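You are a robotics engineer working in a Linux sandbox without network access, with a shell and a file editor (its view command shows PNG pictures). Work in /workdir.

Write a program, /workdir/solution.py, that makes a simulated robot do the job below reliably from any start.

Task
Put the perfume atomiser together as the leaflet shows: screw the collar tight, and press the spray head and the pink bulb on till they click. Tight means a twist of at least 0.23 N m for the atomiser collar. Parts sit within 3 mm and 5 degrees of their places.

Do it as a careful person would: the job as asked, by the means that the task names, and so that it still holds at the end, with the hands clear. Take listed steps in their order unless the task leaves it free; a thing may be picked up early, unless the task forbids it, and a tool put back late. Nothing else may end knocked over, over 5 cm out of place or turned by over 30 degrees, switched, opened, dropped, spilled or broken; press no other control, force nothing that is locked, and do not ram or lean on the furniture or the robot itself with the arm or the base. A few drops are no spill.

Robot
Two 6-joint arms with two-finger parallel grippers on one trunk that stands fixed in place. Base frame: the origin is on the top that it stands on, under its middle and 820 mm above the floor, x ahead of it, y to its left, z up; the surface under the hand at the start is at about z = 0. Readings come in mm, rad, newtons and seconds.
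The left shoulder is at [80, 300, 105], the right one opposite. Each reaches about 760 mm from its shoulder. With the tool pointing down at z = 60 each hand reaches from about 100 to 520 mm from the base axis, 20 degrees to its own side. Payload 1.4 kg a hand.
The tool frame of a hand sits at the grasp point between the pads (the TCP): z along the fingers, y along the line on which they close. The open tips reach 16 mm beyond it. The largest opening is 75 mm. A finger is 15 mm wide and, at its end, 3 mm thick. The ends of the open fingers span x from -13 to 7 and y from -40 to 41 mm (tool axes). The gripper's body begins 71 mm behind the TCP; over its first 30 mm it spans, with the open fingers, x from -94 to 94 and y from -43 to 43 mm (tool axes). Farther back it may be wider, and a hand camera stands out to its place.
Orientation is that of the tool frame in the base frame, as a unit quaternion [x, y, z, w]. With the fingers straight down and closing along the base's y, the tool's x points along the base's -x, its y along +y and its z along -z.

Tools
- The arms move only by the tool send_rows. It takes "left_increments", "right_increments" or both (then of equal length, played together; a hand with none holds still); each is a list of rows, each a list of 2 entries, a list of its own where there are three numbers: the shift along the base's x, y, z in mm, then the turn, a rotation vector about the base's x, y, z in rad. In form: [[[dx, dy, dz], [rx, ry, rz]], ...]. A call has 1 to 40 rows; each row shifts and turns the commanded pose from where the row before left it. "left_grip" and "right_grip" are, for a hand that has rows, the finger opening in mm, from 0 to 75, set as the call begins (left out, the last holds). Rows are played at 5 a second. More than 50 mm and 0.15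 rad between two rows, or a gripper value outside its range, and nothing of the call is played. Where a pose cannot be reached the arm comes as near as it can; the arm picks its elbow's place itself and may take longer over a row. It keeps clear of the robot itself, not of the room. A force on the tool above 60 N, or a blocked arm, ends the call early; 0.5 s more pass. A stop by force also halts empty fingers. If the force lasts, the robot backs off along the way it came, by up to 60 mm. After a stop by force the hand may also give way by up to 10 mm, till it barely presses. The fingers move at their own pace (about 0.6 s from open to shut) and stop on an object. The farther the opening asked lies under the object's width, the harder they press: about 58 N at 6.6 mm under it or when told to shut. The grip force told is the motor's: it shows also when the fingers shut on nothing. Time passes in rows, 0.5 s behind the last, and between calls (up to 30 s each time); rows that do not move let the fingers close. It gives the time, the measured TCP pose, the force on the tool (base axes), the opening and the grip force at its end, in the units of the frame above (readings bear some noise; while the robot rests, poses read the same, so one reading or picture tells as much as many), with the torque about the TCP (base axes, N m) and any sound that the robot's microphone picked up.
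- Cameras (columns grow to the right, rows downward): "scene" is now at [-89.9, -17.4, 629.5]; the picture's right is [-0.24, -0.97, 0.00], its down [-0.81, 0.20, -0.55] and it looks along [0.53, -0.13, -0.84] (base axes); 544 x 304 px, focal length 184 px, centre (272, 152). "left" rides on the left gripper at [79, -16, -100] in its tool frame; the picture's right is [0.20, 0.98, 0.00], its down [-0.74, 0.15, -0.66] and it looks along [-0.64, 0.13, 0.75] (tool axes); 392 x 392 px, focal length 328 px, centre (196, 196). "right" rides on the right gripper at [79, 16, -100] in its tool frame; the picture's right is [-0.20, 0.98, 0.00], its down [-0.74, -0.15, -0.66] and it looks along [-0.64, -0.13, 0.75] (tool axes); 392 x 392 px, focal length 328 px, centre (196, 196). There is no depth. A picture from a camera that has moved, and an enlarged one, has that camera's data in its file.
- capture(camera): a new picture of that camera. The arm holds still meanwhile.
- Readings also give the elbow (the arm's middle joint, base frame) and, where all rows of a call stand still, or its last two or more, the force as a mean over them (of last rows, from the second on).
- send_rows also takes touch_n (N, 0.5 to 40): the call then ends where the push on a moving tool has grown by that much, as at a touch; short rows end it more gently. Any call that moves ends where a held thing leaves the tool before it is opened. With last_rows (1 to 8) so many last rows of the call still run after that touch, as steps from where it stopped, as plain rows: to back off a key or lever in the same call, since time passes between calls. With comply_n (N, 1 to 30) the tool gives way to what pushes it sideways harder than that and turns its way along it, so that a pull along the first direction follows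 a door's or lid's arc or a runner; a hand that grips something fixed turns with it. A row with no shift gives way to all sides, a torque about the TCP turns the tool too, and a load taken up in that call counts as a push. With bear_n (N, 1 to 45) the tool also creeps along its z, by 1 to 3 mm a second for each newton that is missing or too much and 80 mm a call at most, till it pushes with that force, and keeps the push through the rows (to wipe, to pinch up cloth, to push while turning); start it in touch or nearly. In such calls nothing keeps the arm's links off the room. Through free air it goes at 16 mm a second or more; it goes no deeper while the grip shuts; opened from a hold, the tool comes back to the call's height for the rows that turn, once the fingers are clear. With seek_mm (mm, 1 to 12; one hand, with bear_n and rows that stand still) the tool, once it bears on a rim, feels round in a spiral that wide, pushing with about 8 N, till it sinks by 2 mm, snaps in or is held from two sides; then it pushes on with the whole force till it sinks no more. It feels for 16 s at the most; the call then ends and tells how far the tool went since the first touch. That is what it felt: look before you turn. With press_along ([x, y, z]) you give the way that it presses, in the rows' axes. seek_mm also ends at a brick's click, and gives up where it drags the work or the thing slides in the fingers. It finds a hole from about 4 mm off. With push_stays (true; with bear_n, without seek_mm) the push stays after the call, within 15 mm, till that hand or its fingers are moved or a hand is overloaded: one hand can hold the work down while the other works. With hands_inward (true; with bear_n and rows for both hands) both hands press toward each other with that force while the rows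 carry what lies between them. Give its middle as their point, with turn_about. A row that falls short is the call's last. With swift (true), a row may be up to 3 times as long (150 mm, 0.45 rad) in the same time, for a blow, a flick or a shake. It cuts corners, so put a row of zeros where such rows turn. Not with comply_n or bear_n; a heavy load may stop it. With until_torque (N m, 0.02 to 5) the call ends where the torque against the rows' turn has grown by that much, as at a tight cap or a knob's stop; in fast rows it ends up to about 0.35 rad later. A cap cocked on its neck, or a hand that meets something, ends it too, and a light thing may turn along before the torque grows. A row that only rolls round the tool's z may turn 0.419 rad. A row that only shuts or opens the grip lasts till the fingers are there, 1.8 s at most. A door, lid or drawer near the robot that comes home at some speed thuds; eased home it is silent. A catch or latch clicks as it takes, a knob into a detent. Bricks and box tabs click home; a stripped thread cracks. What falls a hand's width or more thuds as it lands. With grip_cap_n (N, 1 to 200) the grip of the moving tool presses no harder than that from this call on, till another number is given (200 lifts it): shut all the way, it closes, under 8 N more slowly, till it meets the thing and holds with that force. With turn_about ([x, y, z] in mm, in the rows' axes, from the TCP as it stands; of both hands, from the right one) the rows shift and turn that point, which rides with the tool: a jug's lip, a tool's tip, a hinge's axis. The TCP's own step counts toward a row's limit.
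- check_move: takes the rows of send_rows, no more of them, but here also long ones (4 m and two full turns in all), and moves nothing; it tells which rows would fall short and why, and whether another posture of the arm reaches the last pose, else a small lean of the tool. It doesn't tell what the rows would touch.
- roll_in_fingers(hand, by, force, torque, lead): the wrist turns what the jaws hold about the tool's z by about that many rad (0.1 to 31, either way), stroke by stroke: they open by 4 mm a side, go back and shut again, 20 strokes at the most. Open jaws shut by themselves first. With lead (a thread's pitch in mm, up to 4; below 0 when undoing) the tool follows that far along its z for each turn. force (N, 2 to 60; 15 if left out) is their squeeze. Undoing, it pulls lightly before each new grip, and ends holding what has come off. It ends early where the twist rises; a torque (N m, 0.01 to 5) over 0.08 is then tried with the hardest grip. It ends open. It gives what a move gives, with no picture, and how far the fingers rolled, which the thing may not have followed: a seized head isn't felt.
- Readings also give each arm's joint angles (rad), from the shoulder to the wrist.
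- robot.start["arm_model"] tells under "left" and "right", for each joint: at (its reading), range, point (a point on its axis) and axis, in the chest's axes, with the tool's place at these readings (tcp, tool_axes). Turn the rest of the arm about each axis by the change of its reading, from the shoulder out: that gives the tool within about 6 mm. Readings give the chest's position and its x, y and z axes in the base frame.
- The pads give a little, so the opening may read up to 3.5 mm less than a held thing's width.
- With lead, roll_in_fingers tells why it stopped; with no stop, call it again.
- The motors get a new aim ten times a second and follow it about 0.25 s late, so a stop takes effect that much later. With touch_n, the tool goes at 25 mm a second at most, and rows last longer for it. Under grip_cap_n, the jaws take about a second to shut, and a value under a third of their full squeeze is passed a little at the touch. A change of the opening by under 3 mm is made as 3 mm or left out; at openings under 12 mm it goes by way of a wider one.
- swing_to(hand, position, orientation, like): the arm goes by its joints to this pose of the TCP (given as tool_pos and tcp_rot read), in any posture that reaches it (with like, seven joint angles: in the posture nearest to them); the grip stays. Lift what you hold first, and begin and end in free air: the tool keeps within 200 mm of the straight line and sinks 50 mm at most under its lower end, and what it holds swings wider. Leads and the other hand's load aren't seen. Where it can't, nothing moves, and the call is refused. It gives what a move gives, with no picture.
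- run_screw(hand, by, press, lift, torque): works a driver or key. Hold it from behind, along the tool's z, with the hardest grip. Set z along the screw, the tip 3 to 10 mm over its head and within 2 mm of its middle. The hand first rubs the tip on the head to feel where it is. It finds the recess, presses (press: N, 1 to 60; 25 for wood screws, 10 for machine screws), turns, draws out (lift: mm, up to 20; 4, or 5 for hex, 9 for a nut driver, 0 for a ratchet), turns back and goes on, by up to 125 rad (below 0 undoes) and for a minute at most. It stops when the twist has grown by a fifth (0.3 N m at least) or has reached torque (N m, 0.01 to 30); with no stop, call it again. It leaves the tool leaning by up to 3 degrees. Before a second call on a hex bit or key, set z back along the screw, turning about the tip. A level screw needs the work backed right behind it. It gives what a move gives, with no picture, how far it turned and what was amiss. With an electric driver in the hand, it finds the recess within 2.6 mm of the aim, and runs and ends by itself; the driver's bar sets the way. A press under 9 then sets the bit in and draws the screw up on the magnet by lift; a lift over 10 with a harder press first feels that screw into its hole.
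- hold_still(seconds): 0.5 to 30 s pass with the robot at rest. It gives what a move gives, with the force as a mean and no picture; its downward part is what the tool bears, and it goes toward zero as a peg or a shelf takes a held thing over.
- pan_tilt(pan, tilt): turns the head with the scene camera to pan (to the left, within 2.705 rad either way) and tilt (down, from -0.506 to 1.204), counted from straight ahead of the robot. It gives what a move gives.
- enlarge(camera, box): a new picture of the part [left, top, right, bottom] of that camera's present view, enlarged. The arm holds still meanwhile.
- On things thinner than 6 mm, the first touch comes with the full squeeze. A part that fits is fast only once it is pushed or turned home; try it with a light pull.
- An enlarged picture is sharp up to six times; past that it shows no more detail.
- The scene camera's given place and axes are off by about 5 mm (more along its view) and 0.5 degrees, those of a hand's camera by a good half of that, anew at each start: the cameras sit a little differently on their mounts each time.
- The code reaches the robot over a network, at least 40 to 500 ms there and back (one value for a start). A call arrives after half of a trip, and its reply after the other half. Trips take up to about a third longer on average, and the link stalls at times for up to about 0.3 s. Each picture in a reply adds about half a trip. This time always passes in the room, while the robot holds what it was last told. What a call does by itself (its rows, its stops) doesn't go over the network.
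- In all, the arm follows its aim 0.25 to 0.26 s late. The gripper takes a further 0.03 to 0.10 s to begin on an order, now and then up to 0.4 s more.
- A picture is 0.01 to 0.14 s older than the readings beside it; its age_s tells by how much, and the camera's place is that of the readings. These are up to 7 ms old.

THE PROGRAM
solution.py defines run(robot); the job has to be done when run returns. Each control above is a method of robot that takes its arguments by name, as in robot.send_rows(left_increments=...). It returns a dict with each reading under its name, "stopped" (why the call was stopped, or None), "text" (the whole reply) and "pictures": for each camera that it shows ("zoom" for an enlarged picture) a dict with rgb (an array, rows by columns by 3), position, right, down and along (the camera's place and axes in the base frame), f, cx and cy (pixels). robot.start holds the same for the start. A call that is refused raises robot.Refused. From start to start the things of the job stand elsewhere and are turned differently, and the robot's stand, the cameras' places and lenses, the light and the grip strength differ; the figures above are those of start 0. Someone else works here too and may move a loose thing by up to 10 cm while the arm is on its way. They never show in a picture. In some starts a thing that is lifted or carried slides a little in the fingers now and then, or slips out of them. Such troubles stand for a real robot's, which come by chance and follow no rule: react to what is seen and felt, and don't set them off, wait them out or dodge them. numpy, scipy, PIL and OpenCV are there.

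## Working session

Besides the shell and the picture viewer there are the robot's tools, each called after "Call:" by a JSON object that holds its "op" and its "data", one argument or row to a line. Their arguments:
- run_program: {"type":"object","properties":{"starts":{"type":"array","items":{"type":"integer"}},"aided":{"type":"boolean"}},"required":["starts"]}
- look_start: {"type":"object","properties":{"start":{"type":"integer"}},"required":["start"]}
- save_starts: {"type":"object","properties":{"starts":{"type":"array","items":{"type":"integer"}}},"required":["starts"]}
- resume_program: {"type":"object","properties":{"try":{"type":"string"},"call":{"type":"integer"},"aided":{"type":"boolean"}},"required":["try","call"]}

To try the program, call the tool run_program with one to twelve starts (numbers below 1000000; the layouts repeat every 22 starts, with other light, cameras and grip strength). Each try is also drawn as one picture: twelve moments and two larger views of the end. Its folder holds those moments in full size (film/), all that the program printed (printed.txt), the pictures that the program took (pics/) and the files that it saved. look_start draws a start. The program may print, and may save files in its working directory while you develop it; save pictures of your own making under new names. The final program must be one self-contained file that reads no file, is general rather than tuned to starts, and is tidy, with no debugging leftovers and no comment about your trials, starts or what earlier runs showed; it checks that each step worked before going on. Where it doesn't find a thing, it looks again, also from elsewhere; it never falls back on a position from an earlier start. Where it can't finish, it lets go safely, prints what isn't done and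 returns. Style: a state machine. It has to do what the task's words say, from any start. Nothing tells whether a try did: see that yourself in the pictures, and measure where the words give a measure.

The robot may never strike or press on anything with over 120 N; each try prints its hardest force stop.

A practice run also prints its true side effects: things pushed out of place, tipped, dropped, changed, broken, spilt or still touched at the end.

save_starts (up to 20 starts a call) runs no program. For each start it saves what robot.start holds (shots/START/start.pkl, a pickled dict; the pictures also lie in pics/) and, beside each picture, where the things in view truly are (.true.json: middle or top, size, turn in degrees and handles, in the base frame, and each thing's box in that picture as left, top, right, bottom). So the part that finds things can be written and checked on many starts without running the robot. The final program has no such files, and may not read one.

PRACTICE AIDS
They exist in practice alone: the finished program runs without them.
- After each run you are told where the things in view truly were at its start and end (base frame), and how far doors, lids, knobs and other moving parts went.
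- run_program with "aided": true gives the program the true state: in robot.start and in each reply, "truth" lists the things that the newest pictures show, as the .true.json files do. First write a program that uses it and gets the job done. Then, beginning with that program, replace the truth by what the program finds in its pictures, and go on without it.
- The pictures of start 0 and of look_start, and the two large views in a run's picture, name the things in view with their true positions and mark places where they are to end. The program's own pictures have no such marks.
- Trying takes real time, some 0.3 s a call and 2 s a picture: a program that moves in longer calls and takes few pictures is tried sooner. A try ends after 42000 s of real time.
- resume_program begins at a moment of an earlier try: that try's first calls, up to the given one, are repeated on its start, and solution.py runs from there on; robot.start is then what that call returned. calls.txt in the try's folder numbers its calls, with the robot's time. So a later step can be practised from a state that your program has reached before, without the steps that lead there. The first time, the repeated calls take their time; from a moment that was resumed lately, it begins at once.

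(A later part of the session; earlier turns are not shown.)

```bash
cd /workdir && cat src/j_scene.py src/k_1plan.py
```

```text
# ------------------------------------------------------------------- scene

SEEN = 0.42
MARKS = {"head": 16.0, "ring": 3.0, "tube": 8.0}
SPINS = {"flacon": np.pi / 8, "head": 0.3}


class Scene:
    """What is known of the board and the parts, and the looking that keeps it up to date."""

    def __init__(self, arm, room):
        self.arm, self.room = arm, room
        self.board = None
        self.things = {}
        self.seats = {}
        self.searches = 0

    @property
    def flacon(self):
        return self.things["flacon"]

    def note(self, name, thing):
        self.things[name] = thing
        self.room.posts[name] = thing.posts()
        return thing

    def forget(self, name):
        self.things.pop(name, None)
        self.room.posts.pop(name, None)

    def note_seat(self, name, height):
        """Counts a part as being on the flacon at a height, or as off it if that is None."""
        self.seats = {part: z for part, z in {**self.seats, name: height}.items() if z is not None}
        self.note("flacon", Thing(assembly(self.seats), self.board.scale, self.flacon.p, self.flacon.R))

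    def note_board(self, board):
        self.board = board
        for name, (place, stand) in STANDS.items():
            self.room.posts[name + " stand"] = Thing(stand, board.scale, board.point(*place)).posts()

    def on_stand(self, name):
        place, stand = STANDS[name]
        return Thing(SHAPES[name] + stand, self.board.scale, self.board.point(*place), rot_z(self.board.yaw))

    def on_flacon(self, name, height=None):
        foot = self.flacon.point(self.seats[name] if height is None else height)
        return Thing(SHAPES[name], self.board.scale, foot, self.flacon.R @ rot_z(NOZZLE_OVER_LABEL))

    def without(self, name):
        """The flacon with all that is on it but one part."""
        seats = {part: z for part, z in self.seats.items() if part != name}
        return Thing(assembly(seats), self.board.scale, self.flacon.p, self.flacon.R)

    def keep_high(self):
        """Keeps the hand above all that may stand on the board while a thing's place is not known."""
        top = Thing(assembly(self.seats), self.board.scale, self.board.middle).posts()[:, 3].max()
        self.room.posts["unknown"] = np.array([[*self.board.middle[:2], 500, max(top, self.board.point(0, 0, 92)[2])]])

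    def look_at(self, points, turn, nearest=140, least_tilt=0.0):
        """Goes to take a close picture of points, from about that turn off the line from the shoulder."""
        middle = (points.min(0) + points.max(0)) / 2
        for pose in viewpoints(self.arm, self.room, middle, self.arm.outward(middle) + turn, nearest, least_tilt):
            pixels = self.arm.pixel_of(points, pose) / self.arm.picture_size
            if np.abs(pixels - 0.5).max() < 0.48:
                travel(self.arm, self.room, *pose)
                return self.arm.shoot_at(points, 1.3)
        raise Trouble("there is no place to look from")

    def survey(self):
        """Finds the board, and calibrates the arm on its borders and on the parts on its stands."""
        arm, room, shots = self.arm, self.room, []
        TAG[0] = 'survey'  #D
        for count, q in enumerate(SURVEY, 1):
            travel(arm, room, *arm.pose_at(q))
            shots.append(arm.shoot())
            try:
                if count >= 3:
                    gain = mat_gain(shots)
                    board = rough_board(shots, gain)
                    break
            except Trouble:
                if count == len(SURVEY):
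                    raise
        for q in border_postures(arm, board, free_postures(arm, room), 7):
            travel(arm, room, *arm.pose_at(q))
            shots.append(arm.shoot())
        views = [(shot, mat_borders(shot, gain)) for shot in shots]
        self.board, misfit = calibrate(arm, board, views)
        say('cal1', self.board.middle, np.degrees(self.board.yaw), '%.3f' % self.board.scale, misfit, arm.offsets * 1e3, arm.mount_shift)  #D
        if misfit > 1.5:
            raise Trouble("the board's borders do not fit the pictures")
        room.board = self.board
        self.keep_high()
        marks = [mark for name in MARKS for turn in (-0.9, 0.9) for mark in self.mark(name, turn)]
        room.board, misfit = calibrate(arm, self.board, views, marks)
        self.note_board(room.board)
        say('cal2', self.board.middle, np.degrees(self.board.yaw), '%.3f' % self.board.scale, misfit, arm.offsets * 1e3, arm.mount_shift)  #D
        return shots

    def mark(self, name, turn):
        """Yields a calibration mark from a close picture of a part on its stand, if it is there."""
        TAG[0] = 'mark'  #D
        thing = self.on_stand(name)
        shot = self.look_at(thing.bounds(-15), turn)
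        fitted, share = refine(thing, thing.leeway(5.0), [shot], best_shift(thing, [shot], 6))
        say('   mark', name, share, fitted.p - thing.p)  #D
        if share > 0.55:
            point = fitted.point(MARKS[name])
            yield (shot, np.add(STANDS[name][0], UP * MARKS[name]), shot.project(point),
                   norm(point - shot.place) / thing.scale)

    def calibrate_helper(self, arm):
        """Calibrates the other arm on the known board, and ties it to the flacon."""
        TAG[0] = 'left'  #D
        middle, shots = self.flacon.point(50), []
        for turn, tilt in ((-0.6, 0.15), (0.6, 0.3), (0.0, 0.0), (0.0, 0.65)):
            for pose in viewpoints(arm, self.room, middle, arm.outward(middle) + turn, 220, tilt):
                travel(arm, self.room, *pose)
                shots.append(arm.shoot())
                break
        gain = mat_gain(shots)
        misfit = calibrate(arm, self.board, [(shot, mat_borders(shot, gain)) for shot in shots], known="board")[1]
        found, share = match(self.flacon, shots, 25, rise=6.0)
        say('left cal', misfit, arm.offsets * 1e3, arm.shoulder, found.p - self.flacon.p, share)  #D
        if misfit > 2.0 or share < SEEN:
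            raise Missing("flacon")
        arm.shoulder = arm.shoulder + self.flacon.p - found.p

    def overview(self):
        """New pictures of the whole work place, from other sides each time, and the board's place from them."""
        TAG[0] = 'overview'  #D
        self.searches += 1
        shots = []
        for i, (u, v) in enumerate(((-170, -70), (-170, 70), (0, 70), (0, -70), (170, -70), (170, 70))):
            point = self.board.point(u, v, 20)
            bearing = self.arm.outward(point) + 1.1 * (-1) ** (i + self.searches)
            for pose in viewpoints(self.arm, self.room, point, bearing, 280):
                travel(self.arm, self.room, *pose)
                shots.append(self.arm.shoot())
                break
        gain = mat_gain(shots)
        board, misfit = calibrate(self.arm, self.board, [(shot, mat_borders(shot, gain)) for shot in shots], known="arm")
        say('board again', board.middle - self.board.middle, board.yaw - self.board.yaw, misfit)  #D
        if misfit < 2.0:
            self.note_board(board)
        return shots

    def candidates(self, name, shots):
        """Where a thing may be, the likeliest first."""
        if name in STANDS:
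            yield self.on_stand(name)
        if name in FOOT_RADIUS:
            spins = np.arange(3) * np.pi / 12 if name == "flacon" else [0.0]
            poses = [(p, R @ rot_z(spin), shifts)
                     for p, R, shifts in standing_poses(self.board, FOOT_RADIUS[name], 2.0) for spin in spins]
            shape = assembly(self.seats) if name == "flacon" else SHAPES[name]
            yield from likely_places(shape, self.board.scale, poses, shots, 2.0)

    def inspect(self, name, thing):
        """Fits a thing to close pictures from two sides. Returns it, or None if it is not there."""
        TAG[0] = 'inspect ' + name  #D
        shots = [self.look_at(thing.bounds(-15), turn) for turn in (0.8, -0.8)]
        found, share = match(thing, shots, 8, tilt=0.1, spin=SPINS.get(name, 0.0))
        if angle_between(found.axis, UP) < 0.07:
            upright = found.posed(found.p, turn_onto(found.axis, UP) @ found.R)
            found, share = match(upright, shots, 4, spin=SPINS.get(name, 0.0) / 4)
        say('inspect', name, found.p, found.p - thing.p, found.axis, share)  #D
        return found if share > SEEN else None

    def find(self, name, shots=None):
        """Searches the work place for a thing, in the given pictures first and then in new ones."""
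        self.keep_high()
        for _ in range(3):
            for thing in self.candidates(name, shots or self.overview()):
                found = self.inspect(name, thing)
                if found:
                    del self.room.posts["unknown"]
                    return self.note(name, found)
            shots = None
        raise Trouble("the %s was not found" % name)

    def confirm(self, name, reach=9.0, rise=0.5, lowest=-15.0):
        """Fits a thing to one picture from where the hand is. Returns the picture."""
        TAG[0] = 'see ' + name  #D
        thing = self.things[name]
        shot = self.arm.shoot_at(np.vstack([thing.bounds(lowest) + shift for shift in grid(reach / 2, reach / 2)]), 1.1)
        others = [self.arm.load] if self.arm.held else []
        found, share = match(thing, [shot], reach, rise, spin=SPINS.get(name, 0.0), others=others)
        say('see', name, found.p, found.p - thing.p, 'yaw %.1f' % np.degrees(heading(found.R[:, 0])), share)  #D
        if share < SEEN:
            raise Missing(name)
        self.note(name, found)
        return shot

    def see_part(self, name, shot):
        """Fits a part that is on the flacon to a picture by itself."""
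        part, others = self.on_flacon(name), [self.without(name)] + ([self.arm.load] if self.arm.held else [])
        return refine(part, part.leeway([0.4, 0.4, 0.1], [0.002, 0.002, 0.05]), [shot], part, others)[0]

    def see_seat(self, name, shots, highest):
        """Looks for a part along the flacon's axis. Returns it with its height there."""
        part, others = self.on_flacon(name, SEATS[name]), [self.without(name)]
        shifts = np.array([shift + UP * z for z in np.arange(-3, highest, 0.4) for shift in grid(0.5, 0.5)])
        part = part.posed(part.p + shifts[shift_scores(part, shots, shifts, 0.4, others).argmax()] * UP)
        start = best_spin(part, shots, SPINS[name], others) if name in SPINS else part
        part, share = refine(start, start.leeway([0.15, 0.15, 2], [0.002, 0.002, 0.05]), shots, start, others)
        height = (part.p - self.flacon.p)[2] / part.scale
        say('seat', name, height - SEATS[name], share)  #D
        if share < SEEN:
            raise Missing(name)
        return part, height

    def see_held(self, name):
        """Measures how the held part sits in the fingers."""
        TAG[0] = 'held ' + name  #D
        arm = self.arm
        thing, (p, R) = arm.load, arm.pose
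        axes = turn_onto(-R[:, 2], thing.axis) @ R
        shots = [arm.shoot_at(thing.bounds(), 1.35)]
        start = best_shift(thing, shots, 4, axes=axes.T[:2])
        start = best_spin(start, shots, SPINS[name]) if name in SPINS else start
        leeway = thing.leeway([1.5, 0.7, 1.5], [0.01, 0.05, 0.2], axes, thing.point(GRIPS[name].height))
        found, share = refine(thing, leeway, shots, start)
        was = arm.held  #D
        arm.hold(found)
        say('held', name, arm.held.p, arm.held.p - was.p, 'axis', arm.held.axis[:2] * 100, (arm.held.axis - was.axis)[:2] * 100, share)  #D
        if share < 0.3:
            raise Trouble("the %s does not sit right in the fingers" % name)


# ---------------------------------------------------------------- planning

PLAY = 22.0
STROKE, LAST_TWIST = 3.53, 0.44


def grasp_pose(thing, grip, R):
    return thing.point(grip.height) - grip.reach * R[:, 2], R


def lift_for(name):
    return 72.0 if name == "tube" else 22.0


def head_ease(arm, room, head, R, flacon):
    """How freely a hand that takes the head like R clears the nozzle, and can set it over the label."""
    turn = flacon.R @ rot_z(NOZZLE_OVER_LABEL) @ head.R.T
    p, frame = grasp_pose(head.posed(flacon.point(SEATS["head"]), turn @ head.R), GRIPS["head"], turn @ R)
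    return min(40 * (0.7 - abs(heading(-head.R[:, 1] @ R))),
               room.ease(arm, [(p, frame), (p + 28 * UP, frame)], 40.0, ["flacon", "hands"]))


def best_grasp(arm, room, name, thing, flacons):
    """The easiest way to take a part: its ease, the tool's frame, and which of the flacon's poses suits it."""
    grip, best = GRIPS[name], (-np.inf, -np.inf, None, None)
    choices = [(abs(turn) + 2 * rank, turn, tilt)
               for rank, tilt in enumerate(grip.tilts) for turn in np.arange(-1.95, 2, 0.15)]
    for cost, turn, tilt in sorted(choices):
        if 12 - cost < best[0]:
            break
        p, R = grasp_pose(thing, grip, turn_onto(UP, thing.axis) @ tool_frame(arm.outward(thing.p) + turn, tilt))
        ease = room.ease(arm, [(p, R), (p + lift_for(name) * UP, R)], grip.width + PLAY, [name, name + " stand"])
        flacon = flacons[0]
        if name == "head" and ease - cost > best[0]:
            eases = [head_ease(arm, room, thing, R, flacon) for flacon in flacons]
            ease, flacon = min(ease, max(eases)), flacons[int(np.argmax(eases))]
        best = max(best, (ease - cost, ease, R, flacon), key=lambda entry: entry[0])
    return best[1:]


def twist_poses(flacon, bearing):
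    """Poses for the last twist. Left hand: above, holding. Right hand: standing off, gripping, turned."""
    R = tool_frame(bearing, 1.0)
    holding = flacon.p + 38 * UP - 10 * R[:, 2]
    gripping, turned = [(flacon.point(SEATS["collar"] + 10) - 9 * frame[:, 2], frame)
                        for frame in (tool_frame(bearing + k * LAST_TWIST / 2, -0.62) for k in (1, -1))]
    standing_off = (gripping[0] - 39 * gripping[1][:, 2], gripping[1])
    return [(holding + 60 * UP, R), (holding, R)], [standing_off, gripping, turned]


def best_twist(right, left, room, flacon):
    """The ease and the bearing of the easiest way for both hands to take the flacon."""
    gone, best = ["flacon", "tube", "ring", "collar", "hands"], (-np.inf, -np.inf, None)
    for aside in sorted(np.arange(-0.5, 0.51, 0.05), key=abs):
        if 12 - 8 * abs(aside) < best[0]:
            break
        bearing = right.outward(flacon.p) - 2.0 + aside
        left_poses, right_poses = twist_poses(flacon, bearing)
        ease = min(room.ease(left, left_poses, 75.0, gone), room.ease(right, right_poses, 52.0, gone))
        best = max(best, (ease - 8 * abs(aside), ease, bearing), key=lambda entry: entry[0])
    return best[1:]


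def facings(arm, flacon, bearing):
    """The flacon turned so that a pair of facets lies along a bearing; label toward the arm first."""
    yaws = sorted(bearing + np.arange(8) * np.pi / 4, key=lambda yaw: -abs(wrap(yaw - arm.outward(flacon.p))))
    return [flacon.posed(flacon.p, rot_z(yaw)) for yaw in yaws]


def work_pose(scene, left, p, need):
    """The flacon at a place, turned for the last steps; None if the work left is not that easy there."""
    right, room = scene.arm, copy.copy(scene.room)
    flacon = Thing(assembly({"tube": SEATS["tube"], "collar": SEATS["collar"]}), scene.board.scale, p)
    room.posts = {**room.posts, "flacon": np.vstack([flacon.posts(), [*p[:2], 22, flacon.point(TIPS["bulb"])[2]]])}
    strokes = [(flacon.point(z), tool_frame(right.outward(p) + turn))
               for z, turn in ((134, STROKE / 2), (102, 0.0), (102, -STROKE / 2))]
    if room.ease(right, strokes, 52.0, ["flacon", "tube", "hands"]) < need:
        return None
    ease, bearing = best_twist(right, left, room, flacon)
    choices = facings(right, flacon, bearing)
    for name in SEATS:
        if ease >= need and name in scene.things:
            ease, _, chosen = best_grasp(right, room, name, scene.things[name], choices)
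            choices = [chosen] if name == "head" else choices
    return choices[0] if ease >= need else None


def best_work_pose(scene, left):
    """Where the flacon should stand: where it is if that will do, else near by with a free straight way there."""
    flacon, board, arm = scene.flacon, scene.board, scene.arm
    out = beyond_edge(board, flacon.p)[0]
    stays = angle_between(flacon.axis, UP) < 0.05 and (out < -20 or out > 33) and 245 < arm.radius(flacon.p) < 375
    spots = []
    for p in flacon.p + grid(280, 14):
        out, radius = beyond_edge(board, p)[0], arm.radius(p)
        if (out < -32 or out > 45) and 258 < radius < 360:
            way = np.linspace(flacon.p, p, 30) * [1, 1, 0] + UP * board.middle[2]
            gaps = scene.room.gaps(way, ["flacon"]) - 33 * board.scale
            if gaps.min() >= min(8.0, gaps[0] - 0.5) and gaps[-1] > 14:
                spots.append((norm(p - flacon.p) + 150 * (out > 0) + max(0, radius - 330), at_rest(board, p, 26)[0]))
    spots = [p for _, p in sorted(spots, key=lambda spot: spot[0])]
    for need, places in ((4, [flacon.p] * int(stays)), (9, spots), (4, spots), (0.5, [flacon.p] * int(stays) + spots)):
        for p in places:
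            pose = work_pose(scene, left, p, need)
            if pose:
                return pose
    raise Trouble("there is no place to work on the flacon")
```

```bash
cd /workdir && cat src/a_kin.py src/b_arm.py
```

```text
"""Puts the bulb atomiser together: dip tube, sealing ring, collar, spray head, bulb.

The right arm does the work, guided by its hand camera; the left one holds the flacon for the last twist.
Lengths are in mm, angles in rad. The sizes of the kit are those of the nominal
kit; its real scale, like every position, is measured anew in each run.
"""
import copy
from collections import Counter, namedtuple

import cv2
import numpy as np
from scipy.optimize import least_squares
from scipy.spatial.distance import cdist
from scipy.spatial.transform import Rotation

UP = np.array([0.0, 0.0, 1.0])


class Trouble(Exception):
    """A step did not work out; the state machine decides how to go on."""


class GiveUp(Exception):
    """The job cannot be finished."""


class Missing(Trouble):
    """A thing is not where it was last seen."""

    def __init__(self, name):
        super().__init__("the %s is not where it was expected" % name)
        self.name = name


# ---------------------------------------------------------------- geometry

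def rot_x(a):
    c, s = np.cos(a), np.sin(a)
    return np.array([[1, 0, 0], [0, c, -s], [0, s, c]])


def rot_y(a):
    c, s = np.cos(a), np.sin(a)
    return np.array([[c, 0, s], [0, 1, 0], [-s, 0, c]])


def rot_z(a):
    c, s = np.cos(a), np.sin(a)
    return np.array([[c, -s, 0], [s, c, 0], [0, 0, 1]])


def rot(vector):
    return Rotation.from_rotvec(vector).as_matrix()


def rot_vector(matrix):
    return Rotation.from_matrix(matrix).as_rotvec()


def norm(v):
    return np.linalg.norm(v, axis=-1)


def unit(v):
    return v / (norm(v)[..., None] + 1e-12)


def wrap(angle):
    return (angle + np.pi) % (2 * np.pi) - np.pi


def heading(v):
    return np.arctan2(v[1], v[0])


def angle_between(a, b):
    return np.arctan2(norm(np.cross(a, b)), np.dot(a, b))


def turn_onto(a, b):
    """The shortest rotation that takes direction a to direction b."""
    return rot(unit(np.cross(a, b)) * angle_between(a, b))


# -------------------------------------------------------------- kinematics

SHOULDERS = {"right": np.array([60.0, -300.0, 105.0]), "left": np.array([60.0, 300.0, 105.0])}
JOINT_SIGN = np.array([1, 1, 1, 1, -1, -1.0])
JOINT_HOME = np.array([0, 0, np.pi / 2, np.pi / 2, np.pi / 2, 0])
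JOINT_LOW = np.array([-2.583, -1.536, 0.035, -1.536, 0.035, -2.059])
JOINT_HIGH = np.array([3.019, 2.059, 3.054, 1.536, 3.107, 2.059])
UPPER_ARM, FOREARM, WRIST = 264.0, np.array([245.0, 0, 60.0]), 74.0
WRIST_TO_TCP = np.array([-44.0, 0, -166.3])
FINGERS_DOWN = np.diag([-1.0, 1.0, -1.0])


def forward(q):
    """Position, from the shoulder, and orientation of the TCP at the joint angles q."""
    a = JOINT_SIGN * (q - JOINT_HOME)
    pitch = a[1] + a[2] + a[3]
    in_plane = (np.array([20.0, 0, 0]) + rot_y(a[1])[:, 2] * UPPER_ARM
                + rot_y(a[1] + a[2]) @ FOREARM - rot_y(pitch)[:, 2] * WRIST)
    hand = rot_z(a[0]) @ rot_y(pitch) @ rot_x(a[4]) @ rot_z(a[5])
    return rot_z(a[0]) @ in_plane + hand @ WRIST_TO_TCP, hand @ FINGERS_DOWN


def inverse(p, R):
    """Joint angles for a pose of the TCP; NaN where it lies out of reach."""
    hand = R @ FINGERS_DOWN
    wrist = p - hand @ WRIST_TO_TCP
    swing = heading(wrist)
    M = rot_z(-swing) @ hand
    pitch = np.arctan2(M[0, 2], M[2, 2])
    r = np.hypot(wrist[0], wrist[1]) - 20 + WRIST * np.sin(pitch)
    z = wrist[2] + WRIST * np.cos(pitch)
    cosine = (UPPER_ARM ** 2 + r * r + z * z - FOREARM @ FOREARM) / (2 * UPPER_ARM * np.hypot(r, z))
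    if abs(cosine) > 1:
        return np.full(6, np.nan)
    lift = np.arctan2(r, z) - np.arccos(cosine)
    fore = (np.arctan2(FOREARM[2], FOREARM[0])
            - np.arctan2(z - UPPER_ARM * np.cos(lift), r - UPPER_ARM * np.sin(lift)))
    angles = [swing, lift, fore - lift, pitch - fore,
              np.arcsin(np.clip(-M[1, 2], -1, 1)), np.arctan2(M[1, 0], M[1, 1])]
    return JOINT_HOME + JOINT_SIGN * angles


def sag(q):
    """How far the links bend under their weight beyond what the motors read."""
    a = JOINT_SIGN * (q - JOINT_HOME)
    upper, fore, hand = np.sin(a[1]), np.cos(a[1] + a[2] - 0.24) - 1, -np.sin(a[1:4].sum())
    return 1e-3 * np.array([0, 2 * upper + 5 * fore + hand, 16 * fore + 6.5 * hand, 2.5 * hand, 8 * np.sin(a[4]), 0])


def joint_margin(q):
    """How far the nearest joint is from its stop; negative if q cannot be taken."""
    return -1.0 if np.isnan(q).any() else min((q - JOINT_LOW).min(), (JOINT_HIGH - q).min())


def levers(q):
    """How far the TCP rises for each rad of each joint, in metres."""
    return np.array([forward(q + 1e-3 * e)[0][2] - forward(q)[0][2] for e in np.eye(6)])


def tool_frame(yaw, tilt=0.0, lean=0.0):
    """Fingers down with the camera looking along yaw, the tips swung ahead by tilt and aside by lean."""
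    return rot_z(yaw) @ rot_y(-tilt) @ rot_x(lean) @ FINGERS_DOWN


# --------------------------------------------------------------------- arm

LIFT = np.eye(6)[1]


class Arm:
    """One arm: moves it in true coordinates despite its offsets and joint friction."""

    DEAD_BAND = np.array([7.0, 15, 16, 12, 13, 13]) * 1e-3
    BACKLASH = np.array([2.4, 0, 0, 0.3, 1.5, 0.9]) * 1e-3
    RUN_UP = np.array([1.0, 0.6, 1.0, -1, 1, 1]) * 0.02
    STIFFNESS = np.array([80.0, 80, 80, 20, 10, 10])

    def __init__(self, robot, name):
        self.robot, self.name = robot, name
        self.shoulder, self.offsets = SHOULDERS[name], np.zeros(6)
        self.mount_shift, self.mount_turn = np.zeros(3), np.zeros(3)
        self.side = np.zeros(6)
        self.sounds = []
        self.held = None
        self.read(robot.start)
        self.rebase()
        picture = robot.start["pictures"][name]
        p, R = self.pose_as_read
        place, axes = camera_as_read(picture)
        self.camera_place, self.camera_axes = R.T @ (place - p), R.T @ axes
        self.picture_size = picture["rgb"].shape[1]
        self.focal = picture["f"]

    def read(self, reply):
        self.reply = reply
        p, quaternion, self.force, self.torque = (np.array(reply[self.name + key], float) for key in
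                                                  ("_tool_pos", "_tcp_rot", "_ft_force", "_wrist_torque"))
        self.pose_as_read = p, Rotation.from_quat(quaternion).as_matrix()
        self.motors = inverse(p - SHOULDERS[self.name], self.pose_as_read[1])
        self.q = self.motors + sag(self.motors) - self.side * self.BACKLASH
        self.opening = float(reply[self.name + "_opening"])

    def rebase(self):
        """Takes the measured pose as the commanded one, as the robot does after a stop."""
        self.command, self.lead = self.motors.copy(), self.motors.copy()
        self.aim = self.q.copy()
        self.bias = np.zeros(6)

    def pose_at(self, q):
        p, R = forward(q + self.offsets)
        return self.shoulder + p, R

    @property
    def pose(self):
        return self.pose_at(self.q)

    @property
    def aimed_pose(self):
        return self.pose_at(self.aim)

    def joints_for(self, p, R):
        return inverse(p - self.shoulder, R) - self.offsets

    def joints_near(self, p, R, margin=0.05):
        """Joint angles for a pose, with the fingers swung outward as far as the wrist's stop demands."""
        axis = rot_z(self.outward(p))[:, 1]
        for tilt in np.arange(0, 0.9, 0.03):
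            q = self.joints_for(p, rot(-axis * tilt) @ R)
            if q[3] < JOINT_HIGH[3] - margin:
                break
        return q

    def hold(self, thing):
        """Notes that a thing of the room now rides with the tool."""
        p, R = self.pose
        self.held = thing.posed((thing.p - p) @ R, R.T @ thing.R)

    @property
    def load(self):
        """The held thing, in the room."""
        p, R = self.pose
        return self.held.posed(p + R @ self.held.p, R @ self.held.R)

    def pose_to_bring(self, height, p, R):
        """The pose of the tool, turned about like R, that sets the held thing upright with that height at p."""
        R = turn_onto(R @ self.held.axis, UP) @ R
        return p - R @ self.held.point(height), R

    def outward(self, p):
        """Heading of a point as seen from the shoulder."""
        return heading(p - self.shoulder)

    def radius(self, p):
        return norm((p - self.shoulder)[..., :2])

    def camera_in_tool(self):
        return (self.camera_place + self.camera_axes @ self.mount_shift,
                self.camera_axes @ rot(self.mount_turn))

    def play(self, commands, **options):
        """Sends commanded joint angles as rows. Returns whether all of them were played."""
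        poses = [forward(q) for q in [self.command] + commands]
        rows = [[(p1 - p0).tolist(), rot_vector(R1 @ R0.T).tolist()]
                for (p0, R0), (p1, R1) in zip(poses, poses[1:])]
        reply = self.robot.send_rows(**{self.name + "_increments": rows}, **options)
        self.read(reply)
        self.sounds += [str(reply["heard"])] if reply.get("heard") else []
        if reply.get('heard') or reply['stopped']: say('EVENT', reply.get('heard'), reply['stopped'])  #D
        self.command = commands[-1].copy()
        if reply["stopped"] or "out of reach" in reply["text"]:
            self.rebase()
            return False
        return True

    def follow(self, path, rest=1, push=0.0, **options):
        """Moves through joint angles, bearing down with push newtons (one value, or one for each step).

        Each joint's command leads it by its dead band, on the side to which it last moved.
        """
        commands, turned_at = [self.command], self.aim.copy()
        for q, force in zip(path, np.broadcast_to(push, len(path))):
            gone = q - turned_at
            moves = (gone * self.side > 1e-6) | (np.abs(gone) > 0.004)
            self.side = np.where(moves, np.sign(gone), self.side)
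            turned_at = np.where(moves, q, turned_at)
            self.lead = np.where(moves, q - sag(q) + self.bias + self.side * self.DEAD_BAND, self.lead)
            goal = np.clip(self.lead - force * levers(q) / self.STIFFNESS, JOINT_LOW + 0.002, JOINT_HIGH - 0.002)
            commands += self.arc(commands[-1], goal, 1.55)
        commands = commands[1:] + commands[-1:] * rest
        self.aim = turned_at
        return all(self.play(commands[i:i + 40], **options) for i in range(0, len(commands), 40))

    def bear(self, before, after, rest=1):
        """Changes the downward push gradually."""
        forces = np.linspace(before, after, int(abs(after - before) / 4) + 2)[1:]
        return self.follow([self.aim] * len(forces), rest, forces)

    def line(self, p, R=None, step=25.0):
        """Joint angles along the straight line from the aimed pose to another."""
        p0, R0 = self.aimed_pose
        turn = np.zeros(3) if R is None else rot_vector(R @ R0.T)
        count = int(max(1, np.ceil(norm(p - p0) / step), np.ceil(norm(turn) / 0.085)))
        return [self.joints_for(p0 + (p - p0) * t, rot(turn * t) @ R0)
                for t in np.arange(1, count + 1) / count]

    def arc(self, start, end, stride=1.0):
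        """Joint angles along the straight line in joint space."""
        count = 1
        while True:
            path = [start + (end - start) * t for t in np.arange(count + 1) / count]
            poses = [forward(q) for q in path]
            if all(norm(p1 - p0) < 30 * stride and norm(rot_vector(R1 @ R0.T)) < 0.09 * stride
                   for (p0, R0), (p1, R1) in zip(poses, poses[1:])):
                return path[1:]
            count += 1 + count // 4

    def run(self, path, **options):
        """Follows a path through free air."""
        if min(joint_margin(q) for q in path) < 0:
            raise Trouble("a pose is out of reach")
        if not self.follow(path, **options):
            raise Trouble("a move was stopped: %s" % (self.reply["stopped"] or "out of reach"))

    def move(self, p, R=None, step=25.0, **options):
        self.run(self.line(np.asarray(p, float), R, step), **options)

    def shift(self, by, step=25.0, **options):
        self.move(self.aimed_pose[0] + by, None, step, **options)

    def rise(self, height):
        p, R = self.aimed_pose
        self.run([self.joints_near(p + UP * z, R, 0.02) for z in np.linspace(0, height, int(height / 6) + 2)[1:]])

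    def turn(self, pivot, angle, step=0.12, **options):
        """Turns the hand about the vertical through a point given in the tool's frame."""
        p, R = self.aimed_pose
        turns = [rot_z(a) for a in np.linspace(0, angle, int(abs(angle) / step) + 2)[1:]]
        self.run([self.joints_for(p + (R - turn @ R) @ pivot, turn @ R) for turn in turns], **options)

    def settle(self, p, R, above=0.0, within=0.5, tries=10):
        """Comes to rest, by short run-ups from above, where lowering the shoulder alone leads to a pose."""
        goal = self.joints_for(p, R)
        hover = goal - LIFT * above / self.radius(p)
        for attempt in range(tries):
            self.run([hover - self.RUN_UP * k for k in (1, 1, 0.6, 0.27, 0)])
            self.bias = np.clip(self.bias + (hover - self.q) / (1 + 0.6 * min(attempt, 3)), -0.04, 0.04)
            height = self.pose[0][2] - self.pose_at(hover)[0][2]
            miss = norm((self.pose_at(self.q + goal - hover)[0] - p)[:2])
            say('   settle', miss, height, (self.q - hover) * 1e3)  #D
            if miss < within * (1 + 0.1 * attempt) and abs(height) < 1 + 0.2 * attempt:
                break
        return miss

    def dip(self, depth, step=2.0, **options):
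        """Lowers the hand by the shoulder alone, which keeps it from straying sideways."""
        angle = depth / self.radius(self.pose[0])
        count = int(np.ceil(abs(depth) / step))
        self.lead = self.aim - sag(self.aim) + self.bias + 0.5 * self.side * self.DEAD_BAND
        return self.follow([self.aim + LIFT * angle * (i + 1) / count for i in range(count)], **options)

    def grip(self, opening, force=200):
        self.play([self.command], grip_cap_n=force, **{self.name + "_grip": float(opening)})
        return self.opening

    def shoot(self, centre=None, zoom=1.0):
        """A picture of the hand camera, enlarged about a pixel if asked."""
        if zoom <= 1:
            return Shot(self, self.robot.capture(camera=self.name)["pictures"][self.name])
        half = int(self.picture_size / zoom / 2)
        u, v = np.clip(np.round(centre), half, self.picture_size - half).astype(int).tolist()
        reply = self.robot.enlarge(camera=self.name, box=[u - half, v - half, u + half, v + half])
        return Shot(self, reply["pictures"]["zoom"])

    def pixel_of(self, points, pose=None):
        """Where points of the room are expected in the hand camera's whole picture."""
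        p, R = pose or self.pose
        place, axes = self.camera_in_tool()
        local = ((points - p) @ R - place) @ axes
        return local[..., :2] / np.maximum(local[..., 2:], 1.0) * self.focal + self.picture_size / 2

    def shoot_at(self, points, room=1.15):
        """A picture enlarged so that it just shows the given points."""
        pixels = self.pixel_of(np.asarray(points, float))
        low, high = pixels.min(0), pixels.max(0)
        return self.shoot((low + high) / 2, min(5.0, self.picture_size / (room * (high - low).max())))
```

```bash
cd /workdir && cat src/c_shot.py src/e_shape.py src/f_kit.py
```

```text
# ---------------------------------------------------------------- pictures

MAT_COLOUR = np.array([68.0, 92.0, 108.0], np.float32)
FINGER = np.array([[4, 0, 16], [-5, 0, 16], [4, 3, 16], [-5, 3, 16],
                   [6, 0, 0], [6, 5.5, 0], [-13, 0, 0], [-13, 5.5, 0],
                   [8, 0, -68], [8, 19, -48], [8, 21, -68], [-58, 0, -56], [-58, 21, -56]], float)
RAIL = np.array([[x, y, z] for x in (-94, 9) for y in (-58, 58) for z in (-66, -90)], float)


def camera_as_read(picture):
    axes = np.array([picture["right"], picture["down"], picture["along"]], float).T
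    return np.array(picture["position"], float), Rotation.from_matrix(axes).as_matrix()


def sample(image, pixels):
    """Bilinear values of an image at pixel coordinates of any shape."""
    flat = np.asarray(pixels, np.float32).reshape(-1, 2) - 0.5
    count = len(flat)
    grid = np.resize(flat, (max(1, -(-count // 1024)) * 1024, 2)).reshape(-1, 1024, 2)
    values = cv2.remap(image, grid, None, cv2.INTER_LINEAR, borderMode=cv2.BORDER_REPLICATE)
    return values.reshape((-1,) + image.shape[2:])[:count].reshape(pixels.shape[:-1] + image.shape[2:])


def blur(image, sigma):
    return cv2.GaussianBlur(image, (0, 0), sigma)


def fill_hull(mask, pixels):
    cv2.fillConvexPoly(mask, cv2.convexHull(np.clip(pixels, -5000, 5000).astype(np.int32)), 1)


class Shot:
    """A picture of the hand camera with the true pose of the camera and of the tool."""

    def __init__(self, arm, picture):
        self.rgb = np.asarray(picture["rgb"], np.float32)
        self.f, self.centre = picture["f"], np.array([picture["cx"], picture["cy"]], float)
        self.size = np.array(self.rgb.shape[1::-1])
        self.q, self.opening = arm.q.copy(), arm.opening
        p, R = arm.pose_as_read
        place, axes = camera_as_read(picture)
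        self.read_place, self.read_axes = R.T @ (place - p), R.T @ axes
        self.locate(arm)

    def locate(self, arm):
        self.tcp, self.tool = arm.pose_at(self.q)
        self.place = self.tcp + self.tool @ (self.read_place + self.read_axes @ arm.mount_shift)
        self.axes = self.tool @ self.read_axes @ rot(arm.mount_turn)
        self.cache = {}

    def project(self, points):
        local = (points - self.place) @ self.axes
        return local[..., :2] / np.maximum(local[..., 2:], 1.0) * self.f + self.centre

    def rays(self, pixels):
        flat = (np.asarray(pixels, float) - self.centre) / self.f
        return unit(np.concatenate([flat, np.ones_like(flat[..., :1])], -1)) @ self.axes.T

    def on_level(self, pixels, z):
        """Where the rays through pixels meet the level z."""
        rays = self.rays(pixels)
        return self.place + rays * (z - self.place[2]) / np.minimum(rays[..., 2:], -1e-3)

    def from_tool(self, points):
        return self.tcp + points @ self.tool.T

    def finger(self, side, points=FINGER):
        """Points of one finger in the room."""
        return self.from_tool((points + [0, self.opening / 2, 0]) * [1, side, 1])

    def pixels_per_mm(self, point):
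        return self.f / norm(point - self.place)

    def hand_mask(self):
        """The pixels that the gripper covers."""
        if "hand" not in self.cache:
            mask = np.zeros(self.rgb.shape[:2], np.uint8)
            for side in (-1, 1):
                fill_hull(mask, self.project(self.finger(side, FINGER[:8])))
                fill_hull(mask, self.project(self.finger(side, FINGER[4:])))
            fill_hull(mask, self.project(self.from_tool(RAIL)))
            self.cache["hand"] = cv2.dilate(mask, np.ones((2 * int(self.f / 250) + 3,) * 2, np.uint8))
        return self.cache["hand"]

    def behind_fingers(self, points):
        """Which points of the room the gripper hides."""
        eye, local = (self.place - self.tcp) @ self.tool, (points - self.tcp) @ self.tool
        between = np.abs(local[:, 1]) < self.opening / 2 + 2
        open_sight = between & (abs(eye[1]) < self.opening / 2) & (local[:, 2] > -55)
        return (sample(self.hand_mask(), self.project(points)) > 0) & ~open_sight & (local[:, 0] < 8)


# ------------------------------------------------------------------ shapes

class Lathe:
    """A round or many-sided solid. Each profile row holds radius, height, and whether that rim shows as an edge."""

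    def __init__(self, profile, origin=(0, 0, 0), axes=np.eye(3), holes=(), flanks=True, sides=0):
        self.radii, self.heights, marks = np.array(profile, float).T
        self.rims = [(r, z) for r, z, mark in zip(self.radii, self.heights, marks) if mark] + list(holes)
        self.origin, self.axes, self.flanks, self.sides = np.array(origin, float), axes, flanks and not sides, sides

    def raised(self, height, turn=0.0):
        other = copy.copy(self)
        other.origin, other.axes = rot_z(turn) @ self.origin + UP * height, rot_z(turn) @ self.axes
        return other

    def facing(self, bearings):
        """The headings of the surface's normals at given bearings round the axis."""
        return np.round(bearings * self.sides / (2 * np.pi)) * 2 * np.pi / self.sides if self.sides else bearings

    def bounds(self):
        a = np.arange(0.5, 8) * np.pi / 4
        ring = np.c_[np.cos(a), np.sin(a), 0 * a] / np.cos(a - self.facing(a))[:, None]
        return self.origin + np.vstack([ring * r + UP * z for r, z in zip(self.radii, self.heights)]) @ self.axes.T

    def covers(self, points):
        x, y, z = np.moveaxis((points - self.origin) @ self.axes, -1, 0)
        out = np.hypot(x, y)
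        if self.sides:
            out *= np.cos(np.arctan2(y, x) - self.facing(np.arctan2(y, x)))
        return ((out < np.interp(z, self.heights, self.radii) - 0.12)
                & (z > self.heights[0] + 0.05) & (z < self.heights[-1] - 0.05))

    def edges(self, eye, spacing):
        """Points and directions of the rims and of the outline as seen from the eye."""
        eye = (eye - self.origin) @ self.axes
        points, directions = [np.zeros((0, 3))], [np.zeros((0, 3))]
        for r, z in self.rims:
            a = np.linspace(0, 2 * np.pi, int(6 * min(r, 16) / spacing) + 6, endpoint=False)
            normal = self.facing(a)
            out = r / np.cos(a - normal)
            points.append(np.c_[out * np.cos(a), out * np.sin(a), np.full_like(a, z)])
            directions.append(np.c_[-np.sin(normal), np.cos(normal), 0 * a])
        for r0, r1, z0, z1 in zip(self.radii, self.radii[1:], self.heights, self.heights[1:]):
            if not self.flanks or z1 - z0 < 0.5:
                continue
            cosine = (r0 + (r1 - r0) * (eye[2] - z0) / (z1 - z0)) / max(norm(eye[:2]), 1e-6)
            count = int(np.hypot(r1 - r0, z1 - z0) / spacing + 0.7)
            for a in heading(eye) + np.arccos(np.clip(cosine, -1, 1)) * np.array([1, -1]) if abs(cosine) < 1 else ():
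                start, end = rot_z(a) @ [r0, 0, z0], rot_z(a) @ [r1, 0, z1]
                points.append(start + (end - start) * (np.arange(count)[:, None] + 0.5) / max(count, 1))
                directions.append(np.tile(unit(end - start), (count, 1)))
        return self.origin + np.vstack(points) @ self.axes.T, np.vstack(directions) @ self.axes.T


class Thing:
    """A part: its shape, the kit's scale, and the pose of its foot."""

    def __init__(self, shape, scale, p, R=np.eye(3)):
        self.shape, self.scale, self.p, self.R = shape, scale, np.array(p, float), R

    @property
    def axis(self):
        return self.R[:, 2]

    def point(self, height):
        return self.p + self.axis * height * self.scale

    def posed(self, p, R=None):
        return Thing(self.shape, self.scale, p, self.R if R is None else R)

    def changed(self, step):
        return self.posed(self.p + step[:3], rot(step[3:]) @ self.R)

    def leeway(self, shift, turn=0.0, axes=np.eye(3), about=None):
        """The steps of one standard deviation each by which the pose may be off, as columns."""
        lever = np.zeros(3) if about is None else self.p - about
        shifts, turns = axes * np.maximum(shift, 1e-3), axes * np.maximum(turn, 1e-5)
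        return np.block([[shifts, np.cross(turns.T, lever).T], [np.zeros((3, 3)), turns]])

    def to_room(self, points):
        return self.p + self.scale * points @ self.R.T

    def bounds(self, lowest=-np.inf):
        """Points round the thing, from a height upward."""
        points = np.vstack([lathe.bounds() for lathe in self.shape])
        return self.to_room(points[points[:, 2] >= lowest])

    def posts(self):
        """Upright posts (x, y, radius, top) that enclose the thing."""
        clouds = [self.to_room(lathe.bounds()) for lathe in self.shape]
        middles = [(cloud.min(0) + cloud.max(0))[:2] / 2 for cloud in clouds]
        return np.array([(*middle, norm(cloud[:, :2] - middle).max(), cloud[:, 2].max())
                         for middle, cloud in zip(middles, clouds)])

    def hides(self, points, eye):
        """Which points of the room this thing hides from the eye."""
        points, eye = (points - self.p) @ self.R / self.scale, (eye - self.p) @ self.R / self.scale
        way = points[:, None] + unit(eye - points)[:, None] * np.geomspace(0.4, 90, 40)[:, None]
        return np.any([lathe.covers(way).any(1) for lathe in self.shape], axis=0)

    def edges(self, shot, others=(), spacing=0.8):
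        """Points and directions, in the room, of the edges that show in a picture."""
        eye = (shot.place - self.p) @ self.R / self.scale
        pieces = [lathe.edges(eye, max(spacing, 2.5 / shot.pixels_per_mm(self.p))) for lathe in self.shape]
        points = self.to_room(np.vstack([piece[0] for piece in pieces]))
        directions = np.vstack([piece[1] for piece in pieces]) @ self.R.T
        pixels = shot.project(points)
        shows = (pixels.min(1) > 3) & ((shot.size - pixels).min(1) > 3) & ~shot.behind_fingers(points)
        for thing in (self, *others):
            shows[shows] = ~thing.hides(points[shows], shot.place)
        return points[shows], directions[shows]


# ------------------------------------------------------------ edge matching

def gradients(shot, sigma):
    """The picture's structure as three channels (xx, xy, yy), with strong edges levelled off."""
    if sigma not in shot.cache:
        image = blur(np.log(shot.rgb + 20), sigma)
        gx, gy = cv2.Sobel(image, -1, 1, 0) / 8, cv2.Sobel(image, -1, 0, 1) / 8
        tensor = cv2.merge([(gx * gx).sum(2), (gx * gy).sum(2), (gy * gy).sum(2)])
        power = tensor[..., 0] + tensor[..., 2]
        shot.cache[sigma] = tensor / (power + (0.035 / sigma) ** 2 + 3 * np.median(power))[..., None]
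    return shot.cache[sigma]


def normals_of(shot, points, directions):
    along = unit(shot.project(points + 0.1 * directions) - shot.project(points))
    return np.stack([-along[..., 1], along[..., 0]], -1)


def edge_score(shot, pixels, normals, sigma):
    """How clearly the picture has an edge across each normal: near 1 if so, near 0 or below if not."""
    xx, xy, yy = np.moveaxis(sample(gradients(shot, sigma), pixels), -1, 0)
    nx, ny = normals[..., 0], normals[..., 1]
    inside = (pixels.min(-1) > 0) & ((shot.size - pixels).min(-1) > 0)
    return ((xx - yy) * (nx * nx - ny * ny) + 4 * xy * nx * ny) * inside


def grid(reach, step, axes=np.eye(3)[:2]):
    """Shifts that fill a disc."""
    steps = np.arange(-int(reach / step), int(reach / step) + 1) * step
    return np.array([[a, b] for a in steps for b in steps if np.hypot(a, b) <= reach]) @ axes


def shift_scores(thing, shots, shifts, step, others=(), doubt=10):
    """How well the thing's edges match the pictures at each shift; doubt counts as that many points not matched."""
    total, count = np.zeros(len(shifts)), doubt
    for shot in shots:
        points, directions = thing.edges(shot, others, 1.5)
        if len(points):
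            sigma = max(1.0, round(0.45 * step * shot.pixels_per_mm(thing.p)))
            pixels = shot.project(points + shifts[:, None])
            total += edge_score(shot, pixels, normals_of(shot, points, directions), sigma).sum(1)
            count += len(points)
    return total / count


def best_shift(thing, shots, reach, step=0.4, others=(), axes=np.eye(3)[:2]):
    """The thing shifted to where its edges match the pictures best."""
    shifts = grid(reach, step, axes)
    return thing.posed(thing.p + shifts[shift_scores(thing, shots, shifts, step, others).argmax()])


def best_spin(thing, shots, reach, others=()):
    """The thing turned about its axis to where its edges match the pictures best."""
    trials = [thing.posed(thing.p, thing.R @ rot_z(a)) for a in np.linspace(-reach, reach, 2 * int(reach / 0.05) + 1)]
    return max(trials, key=lambda trial: shift_scores(trial, shots, grid(0.8, 0.4), 0.5, others).max())


def edge_offsets(shot, pixels, normals, reach):
    """For each pixel, how far along its normal the most fitting edge lies, and how clear that edge is."""
    if "soft" not in shot.cache:
        shot.cache["soft"] = blur(np.sqrt(shot.rgb + 5), 1.0)
    steps = np.arange(-np.ceil(reach) - 1, np.ceil(reach) + 1.1, 0.5)
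    line = pixels[:, None] + steps[:, None] * normals[:, None]
    side = normals[:, None, ::-1] * [1.5, -1.5]
    colours = sum(sample(shot.cache["soft"], line + k * side) for k in (-1, 0, 1)) / 3
    slope, steps = norm(colours[:, 2:] - colours[:, :-2]), steps[1:-1]
    peak = (slope[:, 1:-1] >= slope[:, :-2]) & (slope[:, 1:-1] > slope[:, 2:])
    clear = slope[:, 1:-1] ** 2 / (slope[:, 1:-1] ** 2 + 0.2 ** 2) * peak
    clear *= np.clip(edge_score(shot, line[:, 2:-2], normals[:, None], 1.0) * 2, 0, 1)
    best = (clear * np.exp(-0.7 * (steps[1:-1] / reach) ** 2)).argmax(1)
    rows = np.arange(len(best))
    before, at, after = slope[rows, best], slope[rows, best + 1], slope[rows, best + 2]
    return steps[best + 1] + 0.25 * (after - before) / np.maximum(2 * at - before - after, 1e-3), clear[rows, best]


def refine(thing, leeway, shots, start, others=()):
    """Fits the pose of a thing to the edges in pictures. Returns it with the share of its edges that were found."""
    now = start
    belief = np.linalg.inv(leeway @ leeway.T)
    for reach in (1.2, 0.9, 0.6, 0.5, 0.4, 0.4):
        matrix, pull = belief.copy(), belief @ np.r_[thing.p - now.p, rot_vector(thing.R @ now.R.T)]
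        found = []
        for shot in shots:
            points, directions = now.edges(shot, others)
            if len(points) < 8:
                continue
            zoom = shot.pixels_per_mm(now.p)
            pixels, normals = shot.project(points), normals_of(shot, points, directions)
            offsets, clear = edge_offsets(shot, pixels, normals, max(2.0, reach * zoom))
            motions = [e + 0 * points for e in np.eye(3)] + [np.cross(e, points - now.p) for e in np.eye(3)]
            rows = np.array([((shot.project(points + 1e-3 * m) - pixels) * normals).sum(1) for m in motions]).T / 1e-3
            noise = 0.5 + 0.2 * reach * zoom
            trust = clear / (1 + (offsets / noise) ** 2) / noise ** 2 * min(1.0, 25 / len(points))
            matrix += rows.T @ (rows * trust[:, None])
            pull += rows.T @ (offsets * trust)
            found.append(np.mean((clear > 0.3) & (np.abs(offsets) < 0.7 + 0.2 * zoom)))
        now = now.changed(np.linalg.solve(matrix, pull))
    return now, float(np.mean(found or [0.0]))


def match(thing, shots, reach, rise=1.0, tilt=0.002, spin=0.0, others=()):
    """Looks for a standing thing round its expected pose. Returns it as found, and the share of its edges seen."""
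    start = best_shift(thing, shots, reach, max(0.4, reach / 25), others)
    if spin:
        start = best_shift(best_spin(start, shots, spin, others), shots, 2.5, 0.4, others)
    return refine(start, start.leeway([4, 4, rise], [tilt, tilt, min(spin, 0.1)]), shots, start, others)


# --------------------------------------------------------------------- kit

NECK_TOP, FLANGE_TOP, STEM_TOP, TUBE_END = 78.8, 2.0, 26.0, -58.5
RING_TOP, COLLAR_TOP, HEAD_DECK, SPIGOT_TOP, BULB_MIDDLE, BULB_TOP = 4.0, 19.1, 19.2, 31.2, 32.3, 54.8
SHAPES = {
    "flacon": [Lathe([(9.4, 61.8, 1), (9.4, NECK_TOP, 1)], holes=[(6.1, NECK_TOP)]),
               Lathe([(29.55, 9, 1), (29.55, 46.4, 1)], holes=[(25.95, 47.1)], sides=8),
               Lathe([(25.5, 47.3, 0), (20, 55, 0), (9, 61, 0)], flanks=False)],
    "tube": [Lathe([(8.95, 0, 1), (8.95, FLANGE_TOP, 1), (3.97, FLANGE_TOP + 0.01, 0), (3.97, 23, 0),
                    (2.9, STEM_TOP, 1)]),
             Lathe([(1.2, TUBE_END, 1), (2.0, -56, 0), (2.0, -18.01, 0), (2.6, -18, 0), (5.45, -14, 0), (5.45, 0, 0)])],
    "ring": [Lathe([(9.0, 0, 1), (9.0, RING_TOP, 1)], holes=[(4.5, RING_TOP)])],
    "collar": [Lathe([(16.1, 0, 1), (16.1, COLLAR_TOP, 1)], holes=[(4.7, COLLAR_TOP)])],
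    "head": [Lathe([(8.9, 0, 1), (8.9, HEAD_DECK, 1), (4.0, HEAD_DECK + 0.01, 0), (4.0, 29, 0), (2.9, SPIGOT_TOP, 1)]),
             Lathe([(2.5, 7, 0), (2.5, 16, 0), (1.3, 22.2, 0)], (0, 0, 16.3), rot_x(np.pi / 2 - 0.03))],
    "bulb": [Lathe([(8.05, 0, 1), (8.05, 12, 0)]),
             Lathe([(19.2 * np.cos(t), BULB_MIDDLE + 22.3 * np.sin(t), 0) for t in np.linspace(-1.2, 1.43, 16)],
                   holes=[(2.45, 54.5)])],
}
PEDESTAL = Lathe([(6.6, -10, 1), (6.6, 0, 0)])
STANDS = {
    "tube": ((-84.8, 25.2, 62.5), [Lathe([(10.95, -62.5, 1), (10.95, 0, 1)])]),
    "ring": ((-85.0, -30.0, 10.0), [PEDESTAL, Lathe([(3.85, 0, 0), (3.85, 6.4, 0), (2.8, 9, 1)])]),
    "head": ((80.75, -31.4, 10.0), [PEDESTAL]),
    "bulb": ((148.5, -4.5, 10.0), [PEDESTAL]),
}
SEATS = {"tube": NECK_TOP, "ring": NECK_TOP + FLANGE_TOP, "collar": 68.0, "head": 93.0, "bulb": 93.0 + HEAD_DECK}
NOZZLE_OVER_LABEL = np.pi / 2

# How a thing is gripped: height and width there, how far down the fingers, squeeze, and tilts of the tool to choose from.
Grip = namedtuple("Grip", "height width reach force tilts")
GRIPS = {
    "flacon": Grip(72.0, 18.8, 9.0, 40, (0.0,)),
    "tube": Grip(16.5, 7.9, 5.0, 25, (0.3, 0.15)),
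    "ring": Grip(2.0, 18.0, 12.0, 10, (0.0,)),
    "collar": Grip(11.0, 32.2, 9.0, 200, (0.0,)),
    "head": Grip(11.0, 17.8, 8.0, 200, (0.2, 0.1, 0.0, -0.15, -0.3)),
    "bulb": Grip(BULB_MIDDLE, 38.0, 5.0, 200, (0.3, 0.15)),
}

# Heights of the mouth of a part, and of the tip on the flacon that the mouth has to pass.
MOUTHS = {"tube": TUBE_END, "ring": 0.0, "collar": 17.0, "head": 0.0, "bulb": 0.0}
TIPS = {"tube": NECK_TOP, "ring": NECK_TOP + STEM_TOP, "collar": NECK_TOP + STEM_TOP, "head": NECK_TOP + STEM_TOP,
        "bulb": SEATS["head"] + SPIGOT_TOP}


def assembly(seats):
    """The shape of the flacon with parts on it at the given heights. Its x axis points through the label."""
    return SHAPES["flacon"] + [lathe.raised(z, NOZZLE_OVER_LABEL) for name, z in seats.items() for lathe in SHAPES[name]]
```

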